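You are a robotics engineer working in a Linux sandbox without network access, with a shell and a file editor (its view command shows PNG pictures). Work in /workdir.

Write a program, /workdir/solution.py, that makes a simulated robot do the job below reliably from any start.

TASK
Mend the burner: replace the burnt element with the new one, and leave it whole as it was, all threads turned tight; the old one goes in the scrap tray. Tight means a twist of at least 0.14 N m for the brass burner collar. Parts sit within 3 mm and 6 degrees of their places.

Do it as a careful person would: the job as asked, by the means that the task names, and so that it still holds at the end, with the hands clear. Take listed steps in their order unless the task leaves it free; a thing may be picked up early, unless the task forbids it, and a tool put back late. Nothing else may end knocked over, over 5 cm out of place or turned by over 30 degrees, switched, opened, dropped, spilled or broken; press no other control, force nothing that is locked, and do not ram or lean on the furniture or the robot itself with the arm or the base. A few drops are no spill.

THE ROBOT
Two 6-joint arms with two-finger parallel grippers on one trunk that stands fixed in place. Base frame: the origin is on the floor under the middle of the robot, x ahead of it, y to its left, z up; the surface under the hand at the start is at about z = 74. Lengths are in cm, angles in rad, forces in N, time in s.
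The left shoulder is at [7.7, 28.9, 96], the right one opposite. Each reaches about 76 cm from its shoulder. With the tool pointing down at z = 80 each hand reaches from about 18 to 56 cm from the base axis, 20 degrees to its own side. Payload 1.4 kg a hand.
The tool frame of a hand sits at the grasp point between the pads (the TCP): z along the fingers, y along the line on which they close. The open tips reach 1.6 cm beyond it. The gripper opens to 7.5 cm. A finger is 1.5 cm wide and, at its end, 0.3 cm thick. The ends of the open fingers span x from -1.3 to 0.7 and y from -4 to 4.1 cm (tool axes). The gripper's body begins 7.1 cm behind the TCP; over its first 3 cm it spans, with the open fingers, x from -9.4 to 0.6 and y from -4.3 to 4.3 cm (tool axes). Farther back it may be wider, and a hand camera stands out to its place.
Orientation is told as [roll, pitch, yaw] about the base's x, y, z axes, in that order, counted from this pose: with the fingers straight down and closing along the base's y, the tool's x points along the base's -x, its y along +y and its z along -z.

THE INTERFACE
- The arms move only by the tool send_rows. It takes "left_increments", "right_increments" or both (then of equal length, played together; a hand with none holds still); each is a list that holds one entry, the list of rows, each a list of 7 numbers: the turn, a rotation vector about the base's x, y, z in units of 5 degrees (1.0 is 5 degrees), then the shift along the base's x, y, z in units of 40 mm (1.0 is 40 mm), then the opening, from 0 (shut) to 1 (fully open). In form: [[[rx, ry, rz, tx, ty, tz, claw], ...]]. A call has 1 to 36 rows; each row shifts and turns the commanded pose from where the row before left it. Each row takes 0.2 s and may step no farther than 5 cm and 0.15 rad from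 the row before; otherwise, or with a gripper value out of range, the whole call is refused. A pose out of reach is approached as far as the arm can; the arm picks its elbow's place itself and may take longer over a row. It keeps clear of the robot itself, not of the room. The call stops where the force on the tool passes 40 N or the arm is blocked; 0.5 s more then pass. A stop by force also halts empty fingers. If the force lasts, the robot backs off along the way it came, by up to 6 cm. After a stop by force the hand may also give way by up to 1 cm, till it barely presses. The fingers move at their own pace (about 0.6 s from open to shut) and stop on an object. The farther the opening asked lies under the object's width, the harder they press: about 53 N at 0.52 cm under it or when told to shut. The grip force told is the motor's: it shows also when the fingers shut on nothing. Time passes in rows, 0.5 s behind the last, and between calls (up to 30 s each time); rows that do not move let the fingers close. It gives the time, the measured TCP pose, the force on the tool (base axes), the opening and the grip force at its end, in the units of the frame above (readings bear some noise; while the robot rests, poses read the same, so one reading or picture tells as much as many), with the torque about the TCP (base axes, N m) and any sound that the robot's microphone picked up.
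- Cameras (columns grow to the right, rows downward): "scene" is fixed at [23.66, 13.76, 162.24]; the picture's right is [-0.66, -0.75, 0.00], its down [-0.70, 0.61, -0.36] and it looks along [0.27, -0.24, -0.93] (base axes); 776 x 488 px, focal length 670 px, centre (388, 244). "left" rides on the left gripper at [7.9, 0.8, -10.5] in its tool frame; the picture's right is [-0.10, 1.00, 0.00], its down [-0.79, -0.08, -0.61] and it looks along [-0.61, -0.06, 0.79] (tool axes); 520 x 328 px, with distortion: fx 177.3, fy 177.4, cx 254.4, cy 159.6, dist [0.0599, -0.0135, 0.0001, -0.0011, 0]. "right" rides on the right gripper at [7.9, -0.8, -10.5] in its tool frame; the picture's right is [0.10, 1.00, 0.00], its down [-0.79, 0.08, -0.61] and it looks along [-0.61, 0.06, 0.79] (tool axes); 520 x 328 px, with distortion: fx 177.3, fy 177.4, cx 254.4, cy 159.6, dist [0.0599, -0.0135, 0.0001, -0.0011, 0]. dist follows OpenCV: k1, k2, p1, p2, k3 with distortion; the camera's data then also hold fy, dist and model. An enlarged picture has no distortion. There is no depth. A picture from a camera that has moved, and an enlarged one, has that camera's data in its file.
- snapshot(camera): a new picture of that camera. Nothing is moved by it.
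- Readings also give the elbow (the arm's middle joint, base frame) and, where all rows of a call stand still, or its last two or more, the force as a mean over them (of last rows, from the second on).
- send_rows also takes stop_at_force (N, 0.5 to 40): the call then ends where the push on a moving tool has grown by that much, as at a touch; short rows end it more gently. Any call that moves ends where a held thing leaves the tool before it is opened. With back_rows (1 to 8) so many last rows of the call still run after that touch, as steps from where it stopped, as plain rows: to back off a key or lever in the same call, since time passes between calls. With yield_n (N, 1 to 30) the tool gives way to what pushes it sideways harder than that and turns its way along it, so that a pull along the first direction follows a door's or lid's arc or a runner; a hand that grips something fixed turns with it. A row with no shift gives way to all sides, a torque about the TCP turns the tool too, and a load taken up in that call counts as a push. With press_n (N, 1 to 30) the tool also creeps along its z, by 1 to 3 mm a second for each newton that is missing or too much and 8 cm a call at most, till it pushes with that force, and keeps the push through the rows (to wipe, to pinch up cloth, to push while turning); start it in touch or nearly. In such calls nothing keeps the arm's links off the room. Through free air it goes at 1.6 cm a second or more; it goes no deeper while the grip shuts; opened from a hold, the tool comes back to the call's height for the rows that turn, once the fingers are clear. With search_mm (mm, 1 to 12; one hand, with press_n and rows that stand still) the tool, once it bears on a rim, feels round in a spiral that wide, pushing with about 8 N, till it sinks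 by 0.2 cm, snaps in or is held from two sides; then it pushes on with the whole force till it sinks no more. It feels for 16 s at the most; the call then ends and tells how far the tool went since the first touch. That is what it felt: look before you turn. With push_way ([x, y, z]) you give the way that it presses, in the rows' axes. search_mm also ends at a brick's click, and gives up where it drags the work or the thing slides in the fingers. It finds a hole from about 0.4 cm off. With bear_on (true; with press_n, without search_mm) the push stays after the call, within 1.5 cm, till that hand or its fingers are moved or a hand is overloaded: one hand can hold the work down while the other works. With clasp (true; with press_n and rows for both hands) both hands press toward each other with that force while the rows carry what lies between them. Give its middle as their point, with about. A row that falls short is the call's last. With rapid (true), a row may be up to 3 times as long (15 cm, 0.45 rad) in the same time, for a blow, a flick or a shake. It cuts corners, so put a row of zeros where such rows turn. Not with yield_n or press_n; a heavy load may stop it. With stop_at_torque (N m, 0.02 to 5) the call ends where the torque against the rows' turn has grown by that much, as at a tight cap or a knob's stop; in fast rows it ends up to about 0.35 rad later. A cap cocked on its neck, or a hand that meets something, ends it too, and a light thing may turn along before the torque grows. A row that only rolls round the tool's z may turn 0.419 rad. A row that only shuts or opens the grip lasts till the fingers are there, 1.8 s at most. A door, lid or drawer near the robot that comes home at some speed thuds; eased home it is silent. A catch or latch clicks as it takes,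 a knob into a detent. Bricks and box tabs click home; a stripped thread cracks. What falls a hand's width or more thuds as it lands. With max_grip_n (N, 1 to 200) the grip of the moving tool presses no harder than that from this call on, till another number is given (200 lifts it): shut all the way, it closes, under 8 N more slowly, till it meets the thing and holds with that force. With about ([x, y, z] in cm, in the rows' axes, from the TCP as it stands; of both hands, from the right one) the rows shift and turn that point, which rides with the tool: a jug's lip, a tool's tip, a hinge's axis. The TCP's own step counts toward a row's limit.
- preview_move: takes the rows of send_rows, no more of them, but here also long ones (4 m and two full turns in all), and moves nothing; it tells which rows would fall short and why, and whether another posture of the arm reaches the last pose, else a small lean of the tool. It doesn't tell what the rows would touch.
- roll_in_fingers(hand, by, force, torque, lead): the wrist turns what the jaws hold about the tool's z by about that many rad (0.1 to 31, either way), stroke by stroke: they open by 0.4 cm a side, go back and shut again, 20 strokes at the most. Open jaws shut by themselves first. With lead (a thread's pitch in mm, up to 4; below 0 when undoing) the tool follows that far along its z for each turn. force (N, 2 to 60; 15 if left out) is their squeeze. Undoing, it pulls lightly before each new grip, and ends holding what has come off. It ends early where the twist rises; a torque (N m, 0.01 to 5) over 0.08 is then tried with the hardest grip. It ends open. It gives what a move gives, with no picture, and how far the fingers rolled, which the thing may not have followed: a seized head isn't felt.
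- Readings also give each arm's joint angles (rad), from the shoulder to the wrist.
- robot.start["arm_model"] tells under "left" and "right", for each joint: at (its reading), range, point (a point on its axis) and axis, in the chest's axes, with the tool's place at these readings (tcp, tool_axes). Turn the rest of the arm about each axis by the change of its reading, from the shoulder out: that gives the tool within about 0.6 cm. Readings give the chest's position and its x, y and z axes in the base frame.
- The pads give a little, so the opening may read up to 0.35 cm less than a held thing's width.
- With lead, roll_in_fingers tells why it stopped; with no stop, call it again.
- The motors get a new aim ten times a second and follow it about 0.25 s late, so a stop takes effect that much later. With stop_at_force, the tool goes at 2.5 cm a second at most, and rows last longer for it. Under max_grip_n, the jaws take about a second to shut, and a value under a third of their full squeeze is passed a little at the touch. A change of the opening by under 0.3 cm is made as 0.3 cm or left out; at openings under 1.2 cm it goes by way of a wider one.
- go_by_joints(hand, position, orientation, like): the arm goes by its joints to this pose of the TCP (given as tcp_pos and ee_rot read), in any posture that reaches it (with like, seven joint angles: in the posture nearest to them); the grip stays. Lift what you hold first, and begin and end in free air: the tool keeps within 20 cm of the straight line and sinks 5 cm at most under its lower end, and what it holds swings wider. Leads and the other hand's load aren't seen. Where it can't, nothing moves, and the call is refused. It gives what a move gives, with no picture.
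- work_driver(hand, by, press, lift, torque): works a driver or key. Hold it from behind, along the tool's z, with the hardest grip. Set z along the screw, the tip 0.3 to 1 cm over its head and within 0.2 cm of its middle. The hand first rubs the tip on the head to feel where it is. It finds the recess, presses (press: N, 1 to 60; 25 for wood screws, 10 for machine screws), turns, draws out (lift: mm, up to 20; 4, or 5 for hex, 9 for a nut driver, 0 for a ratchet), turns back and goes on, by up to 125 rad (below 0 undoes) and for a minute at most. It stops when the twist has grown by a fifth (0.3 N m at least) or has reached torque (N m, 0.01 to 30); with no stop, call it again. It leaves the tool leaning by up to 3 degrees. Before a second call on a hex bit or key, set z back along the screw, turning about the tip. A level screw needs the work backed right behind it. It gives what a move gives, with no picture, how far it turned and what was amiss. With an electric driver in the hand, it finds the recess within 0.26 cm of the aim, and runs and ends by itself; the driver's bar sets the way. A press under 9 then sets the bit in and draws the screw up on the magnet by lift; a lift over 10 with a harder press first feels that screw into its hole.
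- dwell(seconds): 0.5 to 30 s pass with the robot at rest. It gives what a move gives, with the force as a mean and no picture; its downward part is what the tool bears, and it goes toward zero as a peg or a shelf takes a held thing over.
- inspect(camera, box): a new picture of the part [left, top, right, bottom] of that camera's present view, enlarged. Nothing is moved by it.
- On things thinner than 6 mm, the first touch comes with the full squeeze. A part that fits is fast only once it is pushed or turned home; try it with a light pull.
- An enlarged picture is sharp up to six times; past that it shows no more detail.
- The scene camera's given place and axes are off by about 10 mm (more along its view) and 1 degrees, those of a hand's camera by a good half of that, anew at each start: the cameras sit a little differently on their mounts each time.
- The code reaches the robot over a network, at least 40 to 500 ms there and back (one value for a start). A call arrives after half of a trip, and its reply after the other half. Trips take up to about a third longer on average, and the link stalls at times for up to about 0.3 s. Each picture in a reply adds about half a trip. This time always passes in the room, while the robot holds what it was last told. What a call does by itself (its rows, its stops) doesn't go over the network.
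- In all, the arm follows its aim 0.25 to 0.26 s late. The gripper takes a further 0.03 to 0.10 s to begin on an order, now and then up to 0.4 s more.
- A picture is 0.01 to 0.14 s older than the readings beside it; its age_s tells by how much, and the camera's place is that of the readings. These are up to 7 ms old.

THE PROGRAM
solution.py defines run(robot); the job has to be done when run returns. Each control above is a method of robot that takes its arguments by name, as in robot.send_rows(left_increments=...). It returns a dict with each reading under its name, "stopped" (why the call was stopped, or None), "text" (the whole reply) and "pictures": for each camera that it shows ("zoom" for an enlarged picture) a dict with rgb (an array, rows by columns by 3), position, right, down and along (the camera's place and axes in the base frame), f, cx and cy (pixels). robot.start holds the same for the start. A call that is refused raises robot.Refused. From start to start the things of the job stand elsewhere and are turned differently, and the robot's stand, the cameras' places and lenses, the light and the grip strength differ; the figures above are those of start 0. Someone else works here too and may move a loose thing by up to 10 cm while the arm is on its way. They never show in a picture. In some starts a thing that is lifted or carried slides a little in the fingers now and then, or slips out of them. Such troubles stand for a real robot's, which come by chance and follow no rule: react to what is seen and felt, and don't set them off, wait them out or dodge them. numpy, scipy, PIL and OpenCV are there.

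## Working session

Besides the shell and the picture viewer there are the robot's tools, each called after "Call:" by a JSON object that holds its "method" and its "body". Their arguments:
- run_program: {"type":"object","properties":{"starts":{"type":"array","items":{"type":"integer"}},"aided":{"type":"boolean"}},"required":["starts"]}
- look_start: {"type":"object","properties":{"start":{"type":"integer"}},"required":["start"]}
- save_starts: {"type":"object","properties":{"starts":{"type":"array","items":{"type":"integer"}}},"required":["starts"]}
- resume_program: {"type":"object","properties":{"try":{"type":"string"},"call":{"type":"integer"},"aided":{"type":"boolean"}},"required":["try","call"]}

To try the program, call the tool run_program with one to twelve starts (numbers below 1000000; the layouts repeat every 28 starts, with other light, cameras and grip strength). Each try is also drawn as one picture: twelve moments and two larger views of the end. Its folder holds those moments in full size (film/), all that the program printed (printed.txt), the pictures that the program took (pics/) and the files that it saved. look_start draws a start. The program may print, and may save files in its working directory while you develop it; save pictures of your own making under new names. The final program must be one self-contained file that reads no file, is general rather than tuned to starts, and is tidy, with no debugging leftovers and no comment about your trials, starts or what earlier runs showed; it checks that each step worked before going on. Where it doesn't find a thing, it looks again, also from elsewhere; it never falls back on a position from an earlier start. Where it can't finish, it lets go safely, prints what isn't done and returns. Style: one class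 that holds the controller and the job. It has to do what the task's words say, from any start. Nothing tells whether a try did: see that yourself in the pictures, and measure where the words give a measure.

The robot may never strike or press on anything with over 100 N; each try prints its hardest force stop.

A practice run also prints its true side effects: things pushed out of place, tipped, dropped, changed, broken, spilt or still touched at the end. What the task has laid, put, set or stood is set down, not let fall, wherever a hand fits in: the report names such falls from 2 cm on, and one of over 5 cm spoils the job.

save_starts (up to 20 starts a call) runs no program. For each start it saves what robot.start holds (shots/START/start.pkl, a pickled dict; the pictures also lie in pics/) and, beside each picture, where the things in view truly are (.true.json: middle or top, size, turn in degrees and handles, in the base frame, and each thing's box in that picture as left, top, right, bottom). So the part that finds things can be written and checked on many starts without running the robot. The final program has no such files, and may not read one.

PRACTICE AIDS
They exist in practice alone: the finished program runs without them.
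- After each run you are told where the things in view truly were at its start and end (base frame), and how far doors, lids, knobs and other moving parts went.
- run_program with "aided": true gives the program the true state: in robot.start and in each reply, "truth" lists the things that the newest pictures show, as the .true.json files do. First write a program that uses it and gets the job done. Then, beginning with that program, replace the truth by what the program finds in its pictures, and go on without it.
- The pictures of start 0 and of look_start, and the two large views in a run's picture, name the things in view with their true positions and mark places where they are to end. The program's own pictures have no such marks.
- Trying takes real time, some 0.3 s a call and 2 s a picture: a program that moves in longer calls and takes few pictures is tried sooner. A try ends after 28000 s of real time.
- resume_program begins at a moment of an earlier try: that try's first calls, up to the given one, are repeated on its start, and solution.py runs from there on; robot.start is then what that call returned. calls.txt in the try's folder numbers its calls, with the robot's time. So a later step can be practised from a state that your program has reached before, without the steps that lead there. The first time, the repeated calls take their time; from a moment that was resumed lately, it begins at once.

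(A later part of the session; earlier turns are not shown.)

```bash
cd /workdir/src && ls && wc -l [a-k]_*.py && ls /workdir | head -30 && ls /workdir/*042_start86* 2>/dev/null | head; cat lg.sh; cat res.py | head -60
```

```text
a_data.py
all28.sh
b_geo.py
br.sh
c_ctl.py
d_job.py
dev.py
e1.py
ed.py
f1.py
g1.py
g2.py
g3.py
g4.py
g5.py
g6.py
h1.py
h2.py
h3.py
h4.py
h5.py
ho.py
lg.sh
m1.py
m2.py
mk.sh
mock.py
mv.py
o1.py
o2.py
o3.py
o4.py
o5.py
o6.py
o7.py
o8.py
o9.py
off.py
old
probe.py
pv.py
pv2.py
r1.py
r2.py
rel.py
res.py
room.py
rp.py
sh.py
sh2.py
smoke.py
tp.py
tw.py
us.py
x1.py
x10.py
x11.py
x12.py
x13.py
x2.py
x3.py
x4.py
x5.py
x6.py
x7.py
x8.py
x9.py
  147 a_data.py
  448 b_geo.py
  572 c_ctl.py
  549 d_job.py
 1716 total
__pycache__
dev
pics
runs
shots
solution.py
src
start0
view
# log of a run between calls
awk -v a=$2 -v b=$3 '{c=""; for(i=2;i<=4;i++) if ($i ~ /^[0-9]+$/){c=$i;break}; if(c!="") cur=c+0; if(cur>=a && cur<=b) print}' /workdir/runs/$1*/out.txt | sed 's/^ *//; s/\[ */[/g; s/  */ /g; s/^obs //' | cut -c1-170
from off import *
# verdict of aided runs from the last truth
for d in sorted(glob.glob(f'/workdir/runs/{sys.argv[1]}*')):
    D=load(d.split('/')[-1]); t=D['tr']; first={}
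    for l in D['log']:
        for k,o in l['truth'].items(): first.setdefault(k,o)
    g=lambda n:t.get(TRUE[n],dict(centre=[0,0,0],tilt=0,yaw=0)); B=g('burner'); txt=open(d+'/out.txt').read().split('\n')
    mv=lambda n:'%s %.1f/%d'%(n,norm(np.subtract(g(n)['centre'],first[TRUE[n]]['centre'])),(g(n)['yaw']-first[TRUE[n]]['yaw']+180)%360-180) if TRUE[n] in first else ''
    print(d.split('/')[-1],mv('burner'),mv('tray'),mv('block'),*['%s %.1f'%(n,g(n)['centre'][2]) for n in('new','dish','collar','dome','old')],txt[-2][4:])
    cur=0
    for l in txt:
        w=[x for x in l.split()[:4] if x.isdigit()]; cur=w[0] if w else cur
        if l.startswith(('Trying','Giving','Traceback','DROP')) and not ('slipped' in l and 'DROP' in ''.join(txt)) or 'Error' in l: print('    ',cur,l.replace('Trying again: ','')[:110])
```

```bash
cd /workdir/src && cat d_job.py
```

```text
    # ------------------------------------------------------------------------------------------ planning

    def stack_top(self, without=None):
        return max([6.2] + [extent(name, at)[1] for name, at in self.stack.items() if name != without])

    def obstacles(self, without=None):
        """Upright cylinders round the known things: x, y, radius and top."""
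        burner = self.place.get("burner")
        steps = [] if burner is None else [(7.8, 1.7), (5.2, 5), (3, self.stack_top(without))]
        found = [(*burner[:2, 3], radius, TABLE_Z + top) for radius, top in steps]
        found += [(*middle_of(name, frame)[:2], 7.5 if name == "tray" else 3.2, extent(name, frame)[1])
                  for name, frame in self.place.items() if name not in ("burner", without)]
        return np.reshape(found, (-1, 4))

    def strain(self, hand, tools):
        """The cost of tool poses near the joints' ends or the robot's trunk; infinite where the arm cannot go."""
        gap, cost = off_trunk(tools), np.full(len(tools), np.inf)
        near = (gap > 0) & (norm(tools[:, :3, 3] - self.shoulder(hand), axis=1) < 74)
        if near.any():
            (joints, reached, _), (low, high) = self.solve(hand, tools[near]), self.limits(hand)
            tight = np.maximum(COMFORT - np.minimum(joints - low, high - joints), 0) / (COMFORT + 1e-3)
            cost[near] = np.where(alike(reached, tools[near], 0.005, 0.1), 2 * (tight ** 2).sum(1), np.inf)
        return cost + np.maximum(1 - gap / 1.5, 0) ** 2

    def effort(self, hand, tools, name):
        """The cost of taking or leaving a part at these tool poses, coming from above; infinite where it cannot be."""
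        gap, sight = (clearance(tools, self.obstacles(without=name), hull) for hull in (HULL, SIGHT_LINE))
        spread = np.outer((1, -1), PARTS[name].width / 2 + np.r_[0.3, 1.4]).ravel()
        tips = carried(tools, list(product((0.7, -0.8), spread, [1.6])))
        sunk = self.surface(ZENITH, tips.reshape(-1, 3), [name]).reshape(tips.shape[:2]) - tips[..., 2]
        able = (gap > -0.3) & (tips[..., 2].min(1) > TABLE_Z + (-0.5 if self.load else 0.15))
        cost = np.where(able, np.maximum(0.8 - gap, 0) ** 2 + 3 * np.clip(sunk.max(1), 0, 1) + (sight < 0), np.inf)
        for height in (0, 6):
            able = np.isfinite(cost)
            cost[able] += self.strain(hand, up(height) @ tools[able])
        return cost

    def awkwardness(self, hand, tools, sideways=False):
        """The cost of tool poses: for a turned or rolled wrist, and for coming low over what is not bare table."""
        heading = np.arctan2(-tools[:, 0, 1], tools[:, 1, 1]) - self.bearing(tools[:, :3, 3], hand)
        turn, roll = np.arccos(np.cos(heading)), abs(tools[:, 2, 1])
        points = carried(tools, [(0, 3.7, 1.6), (0, -3.7, 1.6), HULL[0, :3]])
        cells = np.clip((points[..., :2] - GRID[0, 0, :2]) / CELL, 0, np.array(self.room.shape) - 1).astype(int)
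        low = points[..., 2] < TABLE_Z + np.r_[3, 3, 10]
        unknown = low & (self.room[cells[..., 0], cells[..., 1]] < (0.5, 0.5, 3))
        cost = 0.3 * (turn - 1.5 * sideways) ** 2 + 4 * roll ** 2 + 0.15 * unknown.sum(1)
        return np.where((turn < 1.6) & (roll < 0.35) & (tools[:, 2, 2] < -0.25), cost, np.inf)

    def reluctance(self, hand, point):
        """The cost of working at a point with this hand."""
        stretch = max(norm(point[:2] - self.shoulder(hand)[:2]) - 48, 0)
        return 0.5 * (hand != self.hand) + 0.7 * (hand not in self.calibrated) + 0.1 * stretch

    def grips(self, hand, name):
        """The tool's poses on a part by which the hand can take it, or holds it, with their costs."""
        frame = self.where(name)
        if name == self.load:
            return (inv(frame) @ self.tool())[None], np.zeros(1)
        upright, frame = tilt(frame) < 0.2, up(max(TABLE_Z - extent(name, frame)[0], 0)) @ frame
        first = self.bearing(frame[:3, 3], hand) - yaw(frame) if upright else np.arctan2(frame[2, 1], frame[2, 0])
        best = PARTS[name].lean
        choices = [(first + step * np.pi / 12, lean) for step in range(24) for lean in best + 0.125 * np.arange(-30, 30)
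                   if (0 <= lean < 1.1 if upright else abs(lean) < np.pi)]
        grips, leans = np.array([grip_on(name, *choice) for choice in choices]), np.array(choices)[:, 1]
        costs = self.awkwardness(hand, frame @ grips) + 4 * np.minimum((leans - best) ** 2, 0.5)
        if name == "new" and upright and not self.pins_seen:
            costs += 3 * (leans < best)  # from a steeper hand the pins are hidden under the element
        if hand == self.hand:
            costs -= 1.5 * alike(frame @ grips, self.tool(), 0.06, 0.7)
        for tool in self.foiled:
            costs += 2 * alike(frame @ grips, tool, 0.45, 2)
        able = np.isfinite(costs)
        costs[able] += self.effort(hand, frame @ grips[able], name)
        able = np.isfinite(costs)
        return grips[able], costs[able] + self.reluctance(hand, frame[:3, 3])

    def in_the_way(self, name):
        """The part to move first if one on the table is so hemmed in by others that it has no good grip."""
        if name not in self.place:
            return None
        crowd = [other for other in self.place if other in PARTS and apart(self.place[other], self.place[name]) < 7.5]
        if len(crowd) < 2:
            return None
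        costs = {other: min(self.grips(hand, other)[1].min(initial=np.inf) for hand in SIDE) for other in crowd}
        own, easiest = costs.pop(name), min(costs, key=costs.get)
        return easiest if own > max(costs[easiest], 2.5) else None

    def spots(self, hand, name, shared):
        """The best places on the bare table for a part, with their costs; if shared, near both hands."""
        room = self.room.copy()
        for x, y, radius, _ in self.obstacles(without=name):
            room = np.minimum(room, norm(GRID[..., :2] - (x, y), axis=2) - min(radius + 1.3, 7))
        reach = {side: norm(GRID[..., :2] - self.shoulder(side)[:2], axis=2) for side in SIDE}
        cost = 0.05 * norm(GRID - self.place["burner"][:3, 3], axis=2) + 0.5 * np.maximum(5.5 - room, 0) ** 2
        for side in SIDE if shared else [hand]:
            cost += 0.15 * np.maximum(abs(reach[side] - 41) - 8, 0)
        cost += 0.1 * np.maximum(GRID[..., 0] - max(self.place["burner"][0, 3], 40), 0)
        if name != "new" and "new" in self.place:
            cost += 0.3 * np.maximum(14 - norm(GRID - self.place["new"][:3, 3], axis=2), 0)
        cost[(room < 3.7) | (GRID[..., 0] < 26) | (GRID[..., 1] * SIDE[hand] < -18)] = np.inf
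        return [(cost[cell], pose(place=GRID[cell])) for cell in islice(peaks_of(-cost, 5, -20), 6)]

    def goals(self, hand, name, support, shared):
        """The poses on a support that a part may be given, with their costs."""
        turns = np.arange(24) * np.pi / 12
        if support == "burner":
            seat = up(PARTS[name].seat + THREAD * (name == "collar"))
            if name == "new":
                return [(0, seat @ spin(self.sockets + turn)) for turn in (0, np.pi)]
            return [(0.8 * (turn > 0 and name != "collar"), seat @ spin(turn)) for turn in turns]
        if support == "tray":
            places = [(0.3 * np.hypot(x, y), pose(place=(x, y, 0.4))) for x, y in product((0, 2, -2), (0, 1.2, -1.2))]
        else:
            places = self.spots(hand, name, shared)
        sockets = yaw(self.place["burner"]) + self.sockets
        return [(cost + (name == "new") * abs(np.sin(turn - sockets)), place @ spin(turn))
                for cost, place in places for turn in turns]

    def plan_with(self, hand, name, grips, support, slant, shared):
        """The cheapest plan to leave a part on a support, slanted about the line on which the fingers close."""
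        (grips, grip_costs), goals = grips, self.goals(hand, name, support, shared)
        if not len(grips) or not goals:
            return None
        base = self.place.get(support, up(0))
        slants = np.array([lying(name, slant * grip[:3, 1]) if slant else up(0) for grip in grips])
        poses = np.array([goal for _, goal in goals])[:, None] @ slants
        tools = (base @ poses @ grips).reshape(-1, 4, 4)
        costs = np.add.outer([cost for cost, _ in goals], grip_costs).ravel()
        costs += self.awkwardness(hand, tools, sideways=support == "table" and abs(slant) > 1)
        order = np.argsort(costs)[:np.isfinite(costs).sum()]
        totals = np.full(len(costs), np.inf)
        for first in range(0, len(order), 300):
            batch = order[first:first + 300]
            if totals.min() > costs[batch[0]] + 0.1:
                totals[batch] = costs[batch] + self.effort(hand, tools[batch], name)
        best = totals.argmin()
        if np.isinf(totals[best]):
            return None
        return Plan(totals[best], hand, grips[best % len(grips)], support, poses.reshape(-1, 4, 4)[best])

    def plan(self, name, support):
        """How to get a part onto a support or, failing that, how to put it on the table for a better grip."""
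        grips = {hand: self.grips(hand, name) for hand in ([self.hand] if self.load else SIDE)}
        rights = PARTS[name].rights
        unfit = name in self.regrip or self.load == "new" and not self.pins_seen
        ways = product((0, rights / 2, rights, np.pi / 2, 1.8, np.pi), dict.fromkeys((support, "table")))
        for slant, onto in sorted(ways, key=lambda way: way[1] != "tray"):  # in the tray it may lie in any way
            if onto != "burner" or not (slant or unfit):
                plans = [self.plan_with(hand, name, grips[hand], onto, signed, onto != support)
                         for hand in grips for signed in {slant, -slant}]
                if any(plans):
                    return min(filter(None, plans), key=lambda plan: plan.cost)
        raise Stuck(f"no hand can bring the {title(name)} to the {support}")

    # ------------------------------------------------------------------------------------------ moving parts

    def check_hold(self, slipped):
        """Notice a part that has left the fingers."""
        name = self.load
        if name and (slipped or self.read("opening") < 0.5 * PARTS[name].width):
            self.place[name], self.load = self.where(name), None
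            self.lost.append(name)
            raise Mishap(f"the {title(name)} slipped out of the fingers")

    def approach(self, name, grip):
        """Bring the open fingers down round a part, and centre them on it by sight."""
        above = extent(name, up(0))[1] - PARTS[name].band[0] + 0.8
        landmark = "burner" if name in self.stack else name
        self.claw[self.hand] = min((PARTS[name].width + 2) / 7.5, 1.0)
        self.travel(up(above + 2.5) @ self.where(name) @ grip, exact=True)
        self.confirm(landmark)
        if name == "guard" and name in self.stack:
            self.observe(name)
        self.foiled.append(self.where(name) @ grip)
        self.move(up(above) @ self.where(name) @ grip, self.where(name) @ grip, pace=0.8, exact=True)
        for slack in (1, 1, 1.3, 1.7, 3):
            self.confirm(landmark)
            miss = (inv(self.where(name) @ grip) @ self.tool())[:3, 3]
            if abs(miss[1]) < slack * (0.07 if name == "new" else 0.1) and norm(miss) < slack * 0.2:
                return
            self.move(self.where(name) @ grip, pace=0.5, exact=True)
        raise Mishap(f"the fingers do not get round the {title(name)}")

    def take(self, name, support):
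        """Pick a part up, by a grip that suits where it is to go."""
        self.pins_seen = False
        for again in (False, True, True):
            plan = self.plan(name, support)
            if again and plan.hand == self.hand and alike(self.where(name) @ plan.grip, self.tool(), 0.06, 0.7):
                break
            if again:
                self.rise(3)
            self.use(plan.hand)
            self.approach(name, plan.grip)
            if name != "new" or tilt(self.where(name)) > 0.2:
                break
            self.foiled.pop()
            self.find_pins()
        tool = self.tool()
        self.fingers(0, PARTS[name].force)
        if abs(self.read("opening") - PARTS[name].width) > 0.5:
            raise Mishap(f"the fingers did not close on the {title(name)}")
        frame, seated = self.where(name), name in self.stack
        (self.stack if seated else self.place).pop(name)
        self.load, self.whole, self.foiled = name, False, []
        self.record(name, frame)
        if tilt(frame) > 1:
            self.regrip.add(name)  # which of its ends is the top shows only once it stands
        if name == "collar" and seated:
            self.draw_off(tool, inv(self.place["burner"]) @ frame)
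        else:
            self.push(up(2 + seated * PARTS[name].entry) @ tool)
        self.check_load()

    def draw_off(self, tool, seated):
        """Lift the collar a little and, if the burner stays behind, on upward with its bore clear of the dish."""
        self.push(up(1.5) @ tool, shake=0.5)
        pic = self.shoot(apply(self.place["burner"], (0, 0, 3)), 7)
        seen = self.measure(pic, "burner", [self.place["burner"]], (0.05, 0.05, 0.05, 0.4, 0.4, 0.6))
        burner = seen.frame if seen.share > 0.5 else self.place["burner"]
        self.observe("collar")
        if (inv(burner) @ self.where("collar"))[2, 3] < seated[2, 3] + 0.5:
            self.load, self.stack["collar"], self.thread = None, seated, "on"
            self.push(tool)
            raise Mishap("the collar is not free yet")
        centred = self.carrying(pose(rot([0, 0, yaw(self.where("collar"))]), apply(burner, (0, 0, seated[2, 3]))))
        self.move(up(1.5) @ centred, exact=True)
        self.push(up(PARTS["collar"].entry + 2.8) @ centred)

    def check_load(self):
        """See how the part lies in the fingers now."""
        if not self.observe(self.load, least=0.45):
            self.regrip.add(self.load)
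        elif self.load == "new" and not self.pins_seen and apart(self.tool(), self.place["burner"]) > 6:
            self.find_pins()

    def carrying(self, frame):
        """The tool's pose that gives its load this pose."""
        return frame @ inv(self.where(self.load)) @ self.tool()

    def lower(self, goal):
        """Take the load down to a pose, and on till the soft arm lags because the load bears on something."""
        tool = self.carrying(goal)
        height = self.tool()[2, 3] - tool[2, 3]
        for level in (*np.linspace(height, -0.5, int(max(height, 0) / 1.6) + 2)[1:], -0.9, -1.3, -1.7):
            self.push(up(level) @ tool, pace=0.3, shake=0.5)
            if self.tool()[2, 3] > tool[2, 3] + level + 0.35:
                break

    def ease_down(self, goal):
        """Take the load down to a pose in small steps, so that it cannot press on a loose part that it meets."""
        tool = self.carrying(goal)
        for level in np.arange(self.tool()[2, 3] - tool[2, 3], 0, -0.3)[1:]:
            self.push(up(level) @ tool, pace=0.3)
            if self.tool()[2, 3] > tool[2, 3] + level + 0.38:
                self.rise(PARTS[self.load].entry + 2.5)
                if self.view(goal[:3, 3], 0, 0.5, 0, 19):
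                    self.confirm("burner")
                    self.confirm("guard" if "guard" in self.stack else "dish")
                raise Mishap(f"the {title(self.load)} caught on its way down")

    def wiggle(self, goal):
        """Feel round with the load, pushing it down toward a pose."""
        tool = self.carrying(goal)
        tool[2, 3] = self.tool()[2, 3] - 0.7
        aim, phase = nudged(self.as_read([tool])[0], self.slack()), np.linspace(0, 6 * np.pi, 34)
        circles = np.cos(np.outer(phase, (0, 0, 1.6, 1, 1, 0)) + (0, 0, 0, 0, np.pi / 2, 0))
        widths = np.outer(np.sin(phase / 6) ** 2, (0, 0, 0.15, 0.6, 0.6, 0))
        self.send([nudged(aim, step) for step in circles * widths])

    def seen_in_burner(self):
        """Measure the load's pose in the burner. One that has swung in the fingers needs a new plan."""
        self.confirm("burner")
        self.check_load()
        if tilt(self.where(self.load)) > 0.2:
            raise Mishap(f"the {title(self.load)} has swung in the fingers")
        return inv(self.place["burner"]) @ self.where(self.load)

    def seat(self, goal):
        """Centre the load over the burner by sight, and slide it home."""
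        name = self.load
        if name == "collar":
            goal = pose(place=self.stack.get("guard", self.stack.get("dish"))[:3, 3] * (0.5, 0.5, 0)) @ goal
        for height, tolerance in ((1, 0), (0.5, 0.07), (0.5, 0.08), (0.5, 0.1), (0.5, 0.12)):
            self.move(self.carrying(up(PARTS[name].entry + height) @ self.place["burner"] @ goal), pace=0.6, exact=True)
            if apart(self.seen_in_burner(), goal) < tolerance:
                break
        if name == "collar":
            self.ease_down(up(0.5) @ self.place["burner"] @ goal)
        for wiggles in (False, True):
            if wiggles:
                self.wiggle(self.place["burner"] @ goal)
            self.lower(self.place["burner"] @ goal)
            if self.is_home(name, self.seen_in_burner()):
                return
        raise Mishap(f"the {title(name)} did not go home")

    def is_home(self, name, frame):
        """Whether a part with this pose in the burner is on its seat, or the collar on its thread."""
        highest = PARTS[name].seat + 0.25 + THREAD * (name == "collar")
        return frame[2, 3] < highest and norm(frame[:2, 3]) < 0.45 and tilt(frame) < 0.09

    def set_down(self, goal):
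        """Stand the load on the table or in the tray."""
        self.move(self.carrying(up(1.2) @ goal), pace=0.8)
        self.lower(goal)
        if extent(self.load, self.where(self.load))[0] > extent(self.load, goal)[0] + 0.9:
            self.room = np.minimum(self.room, np.maximum(norm(GRID[..., :2] - goal[:2, 3], axis=2) - 3, 0))
            raise Mishap(f"something lies where the {title(self.load)} was to go")

    def release(self, support):
        """Let go of the load, draw the fingers up, and see that it stays."""
        name, frame, doubtful = self.load, self.where(self.load), self.load in self.regrip
        self.push(up(-0.1) @ self.tool())
        self.load = None
        self.regrip.discard(name)
        (self.stack if support == "burner" else self.place)[name] = None
        self.record(name, frame)
        self.fingers(PARTS[name].width + 2)
        self.rise(extent(name, up(0))[1] - PARTS[name].band[0] + 2.5)
        if support == "burner":
            self.confirm("burner")
        elif doubtful:
            return self.lost.append(name)
        self.confirm(name)

    def put(self, support):
        """Carry the load to a support, or to the table if it needs another grip, and leave it there."""
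        name = self.load
        for again in (False, True, True, True):
            plan = self.plan(name, support)
            height = 2.5 + PARTS[name].entry * (plan.support == "burner")
            above = self.carrying(up(height) @ self.place.get(plan.support, up(0)) @ plan.goal)
            if again and alike(above, self.tool(), 0.15, 1.8):
                break
            self.travel(above)
            self.check_load()
            if plan.support != "table":
                self.confirm(plan.support)
        if plan.support == "burner":
            self.seat(plan.goal)
        else:
            self.set_down(self.place.get(plan.support, up(0)) @ plan.goal)
        self.release(plan.support)

    def is_on(self, name, support):
        if support == "burner":
            screwed_on = name == "collar" and self.thread == "tight"
            return name in self.stack and (screwed_on or self.is_home(name, self.stack[name]))
        if name not in self.place or name in self.lost:
            return False
        if support == "tray":
            return (abs(middle_of(name, inv(self.place["tray"]) @ self.place[name])) < (4.5, 3.6, 2.8)).all()
        return norm(middle_of(name, inv(self.place["burner"]) @ self.place[name])[:2]) > 6.5

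    def bring(self, name, support):
        """Get a part one stage nearer to being on its support, and the collar to being tight."""
        if name == "collar" and support == "burner" and self.is_on(name, support):
            return self.tighten()
        if name == "collar" and name in self.stack and self.thread != "off":
            self.unscrew()
        if not self.load:
            if neighbour := self.in_the_way(name):
                name, support = neighbour, "table"
            self.take(name, support)
        self.put(support)

    # ------------------------------------------------------------------------------------------ the thread

    def collar_grip(self, heading, lean, hand=None):
        """The tool's pose on the collar, at a heading counted from the arm's own."""
        foot = apply(self.place["burner"], (0, 0, self.stack["collar"][2, 3]))
        return pose(place=foot) @ grip_on("collar", self.bearing(foot, hand) + heading, lean)

    def reach_for_collar(self, way):
        """Put the best hand round the collar. Gives its lean, and its headings through a stroke in this way."""
        headings, options = 0.13 * np.arange(-12, 13), []
        for hand, lean in product(SIDE, (0.1, 0.25, 0.4, 0.55, 0.7)):
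            efforts = self.effort(hand, np.array([self.collar_grip(h, lean, hand) for h in headings]), "collar")
            cost = self.reluctance(hand, self.place["burner"][:3, 3]) + 3 * abs(lean - PARTS["collar"].lean)
            options += [(cost - 0.15 * count + 0.02 * abs(2 * first + count - len(headings))
                         + 0.5 * efforts[first:first + count].max(), hand, lean, first, count)
                        for count in range(6, 20) for first in range(len(headings) - count + 1)]
        cost, hand, lean, first, count = min(options)
        if np.isinf(cost):
            raise Stuck("no hand can turn the collar")
        headings = headings[first:first + count][::way]
        self.use(hand)
        self.approach("collar", inv(self.where("collar")) @ self.collar_grip(headings[0], lean))
        self.foiled = []
        return lean, headings

    def screwed(self, tool, angle, press):
        """A tool's pose on the collar, turned along the thread and pushed down by press cm."""
        return up(PITCH * angle / (2 * np.pi) - press) @ about(self.place["burner"][:3, 3], (0, 0, angle)) @ tool

    def stroke(self, turn, press, **options):
        """Grip the collar and turn it, pushing down. False if its twist stopped the hand."""
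        tool = self.tool()
        self.fingers(0, PARTS["collar"].force)
        angles = np.linspace(0, turn, int(abs(turn) / 0.13) + 2)[1:]
        return self.push(*[self.screwed(tool, angle, press) for angle in angles], pace=2.5, **options)

    def swing_back(self, lean, heading):
        """Stop pushing, open the fingers and take them round to a heading. Gives the collar's height over its seat."""
        self.push(self.tool())
        self.fingers(7.5)
        turn = difference(self.tool(), self.collar_grip(heading, lean))[2]
        self.move(*[self.collar_grip(heading + left, lean)
                    for left in np.linspace(turn, 0, int(abs(turn) / 0.4) + 2)[1:]])
        self.cov[SLOT["burner"], SLOT["burner"]] += np.diag([0, 0, 0.03, 0.1, 0.1, 0]) ** 2
        self.confirm("burner")
        if not self.observe("collar"):
            raise Mishap("the collar is not seen on the burner")
        for _ in range(3):
            if not alike(self.collar_grip(heading, lean), self.tool(), 0.035, 0.35):
                self.move(self.collar_grip(heading, lean))
        return self.stack["collar"][2, 3] - PARTS["collar"].seat

    def unscrew(self):
        """Turn the collar up its thread till it rises no more, at first holding the burner down by it."""
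        lean, headings = self.reach_for_collar(1)
        height, heights, span = self.stack["collar"][2, 3] - PARTS["collar"].seat, [], np.ptp(headings)
        count = int(np.ceil(4 / span))
        for _ in range(int(40 / span)):
            self.thread = "off" if height > THREAD - 0.2 else "on"
            self.stroke(span, 0.8 * (height < 0.05))
            height = self.swing_back(lean, headings[0])
            heights.append(height)
            if self.thread == "off" and len(heights) > count and height - heights[-1 - count] < 0.07:
                return self.rise(5)
        raise Mishap("the collar does not come up its thread")

    def tighten(self):
        """Screw the collar down till it is on its seat and bears the twist; if it jams, it is put on anew."""
        lean, headings = self.reach_for_collar(-1)
        height, firm = self.stack["collar"][2, 3] - PARTS["collar"].seat, 0
        for _ in range(int(40 / np.ptp(headings))):
            free, self.thread = 2 * np.pi * height / PITCH - 0.9, "on"
            if height < 0.2 and (firm or free < 0.5):
                if self.twist_home(np.ptp(headings)):
                    self.thread = "tight" if self.swing_back(lean, headings.mean()) < 0.2 else "on"
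                    return self.rise(5)
            elif firm > 1:
                self.rise(5)
                if height < THREAD - 0.1:
                    self.unscrew()
                return self.take("collar", "burner")
            else:
                ran = self.stroke(-min(free, np.ptp(headings)), 0.5, stop_at_torque=0.1)
                firm = 0 if ran and self.read("moment")[2] < TIGHT else firm + 1
            height = self.swing_back(lean, headings[0])
        raise Mishap("the collar does not go down its thread")

    def twist_home(self, span):
        """Turn the collar step by step, holding the burner down by it. True once the twist is measured as tight."""
        tool, turn, firm = self.tool(), 0, 0
        self.fingers(0, PARTS["collar"].force)
        while turn < span and firm < 4:
            turn += 0.04 if firm else 0.1
            self.push(self.screwed(tool, -turn, 1 + 0.4 * firm), pace=3)
            twist = self.read("moment")[2]
            firm = firm + 1 if twist > TIGHT / 2 else 0
            if twist > TIGHT + 0.1:
                break
        return self.call("dwell", seconds=0.5)[f"{self.hand}_moment"][2] > TIGHT

    # ------------------------------------------------------------------------------------------ the job

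    def survey(self):
        """Map the bare table on both sides of the burner."""
        burner = self.place["burner"][:3, 3]
        for side in (-12, 12):
            if self.view(burner + rot([0, 0, self.bearing(burner)]) @ (-4, side, 0)):
                self.map_table()
        self.surveyed = True

    def back_off(self):
        """Get the hand clear after a mishap."""
        if not self.load and self.claw[self.hand] == 0:
            with suppress(Mishap):
                self.push(self.tool())
            self.fingers(self.read("opening") + 1.7)
        if self.tool()[2, 3] < TABLE_Z + 20:
            self.rise(PARTS[self.load].entry + 2.5 if self.load else 6)

    def to_do(self):
        """What is left of the job, in order: each part that has to be moved, and where to."""
        order = ["new", *(("ring", "dish") if "ring" in self.things() else ["guard"]), "collar", "dome"]
        loose = [] if self.thread == "tight" else ["collar"]
        missing = list(dropwhile(lambda name: self.is_on(name, "burner") and name not in loose, order))
        clearing = [(name, "table") for name in missing[:0:-1]] + [("old", "tray")]
        return [step for step in clearing if not self.is_on(*step)] + [(name, "burner") for name in missing]

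    def next_step(self):
        """The method that comes next, with its arguments; None once the job is done."""
        if self.lost:
            return self.find, "burner" if "burner" in self.lost else self.lost[0]
        if not self.surveyed:
            return self.survey,
        for name, support in self.to_do()[:1]:
            return (self.bring, name, support) if self.load in (None, name) else (self.put, "table")

    def work(self):
        """Take step after step, getting over mishaps, till nothing is left to do."""
        tries, mishaps, shaken = Counter(), Counter(), False
        while step := (self.back_off,) if shaken else self.next_step():
            tries[step] += 1
            if tries[step] > (40 if shaken else 12):
                raise Stuck("a step failed again and again")
            try:
                step[0](*step[1:])
                shaken = False
            except Mishap as mishap:
                print(f"Trying again: {mishap}.")
                shaken = True
                mishaps[self.load] += 1
                if self.load and mishaps[self.load] % 3 == 0:
                    self.regrip.add(self.load)

    def let_go(self):
        """Set down what the hand still holds, and take the hand away."""
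        troubles = Mishap, Stuck, self.robot.Refused
        for in_place in (False, False, True, True):
            with suppress(*troubles):
                if self.load and in_place:
                    frame = self.where(self.load)
                    self.lower(up(TABLE_Z - extent(self.load, frame)[0]) @ frame)
                    self.release("table")
                elif self.load:
                    self.put("table")
        for leave in (self.back_off, self.withdraw):
            with suppress(*troubles):
                leave()

    def mend(self):
        try:
            self.work()
            print("The burner is mended.")
        except (Stuck, self.robot.Refused) as trouble:
            left = [f"{title(name)} to the {support}" for name, support in self.to_do()]
            left += ["tightening the collar"] * (self.thread != "tight")
            print(f"Giving up: {trouble}. Not done: {'; '.join(left)}.")
        finally:
            self.let_go()


def run(robot):
    Mender(robot).mend()
```

```bash
cd /workdir/src && ls -la /workdir/runs/042_start86* | head -20; for d in /workdir/runs/042*; do echo $d; grep -E '^(Trying|Giving|Traceback)' $d/out.txt | cut -c1-150; done
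```

```text
total 22568
drwxr-xr-x   2 agent agent     4096 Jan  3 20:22 .
drwxr-xr-x 117 agent agent     4096 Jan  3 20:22 ..
-rw-r--r--   1 agent agent     5872 Jan  1  1970 calls.txt
-rw-r--r--   1 agent agent  1712493 Jan  1  1970 film.png
-rw-r--r--   1 agent agent 21248608 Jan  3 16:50 log.pkl
-rw-r--r--   1 agent agent    26056 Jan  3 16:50 out.txt
-rw-r--r--   1 agent agent        0 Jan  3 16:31 printed.txt
-rw-r--r--   1 agent agent    96558 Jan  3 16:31 solution.py
/workdir/runs/042_start101
/workdir/runs/042_start102
/workdir/runs/042_start103
/workdir/runs/042_start104
Trying again: the new element is not where it was.
/workdir/runs/042_start81
/workdir/runs/042_start84
/workdir/runs/042_start85
/workdir/runs/042_start86
Trying again: the new element slipped out of the fingers.
Trying again: something lies where the new element was to go.
Trying again: something lies where the new element was to go.
Giving up: no hand can bring the new element to the burner. Not done: new element to the burner; guard ring with the dish to the burner; collar to the
/workdir/runs/042_start87
/workdir/runs/042_start88
/workdir/runs/042_start89
/workdir/runs/042_start90
Trying again: the collar is not where it was.
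```

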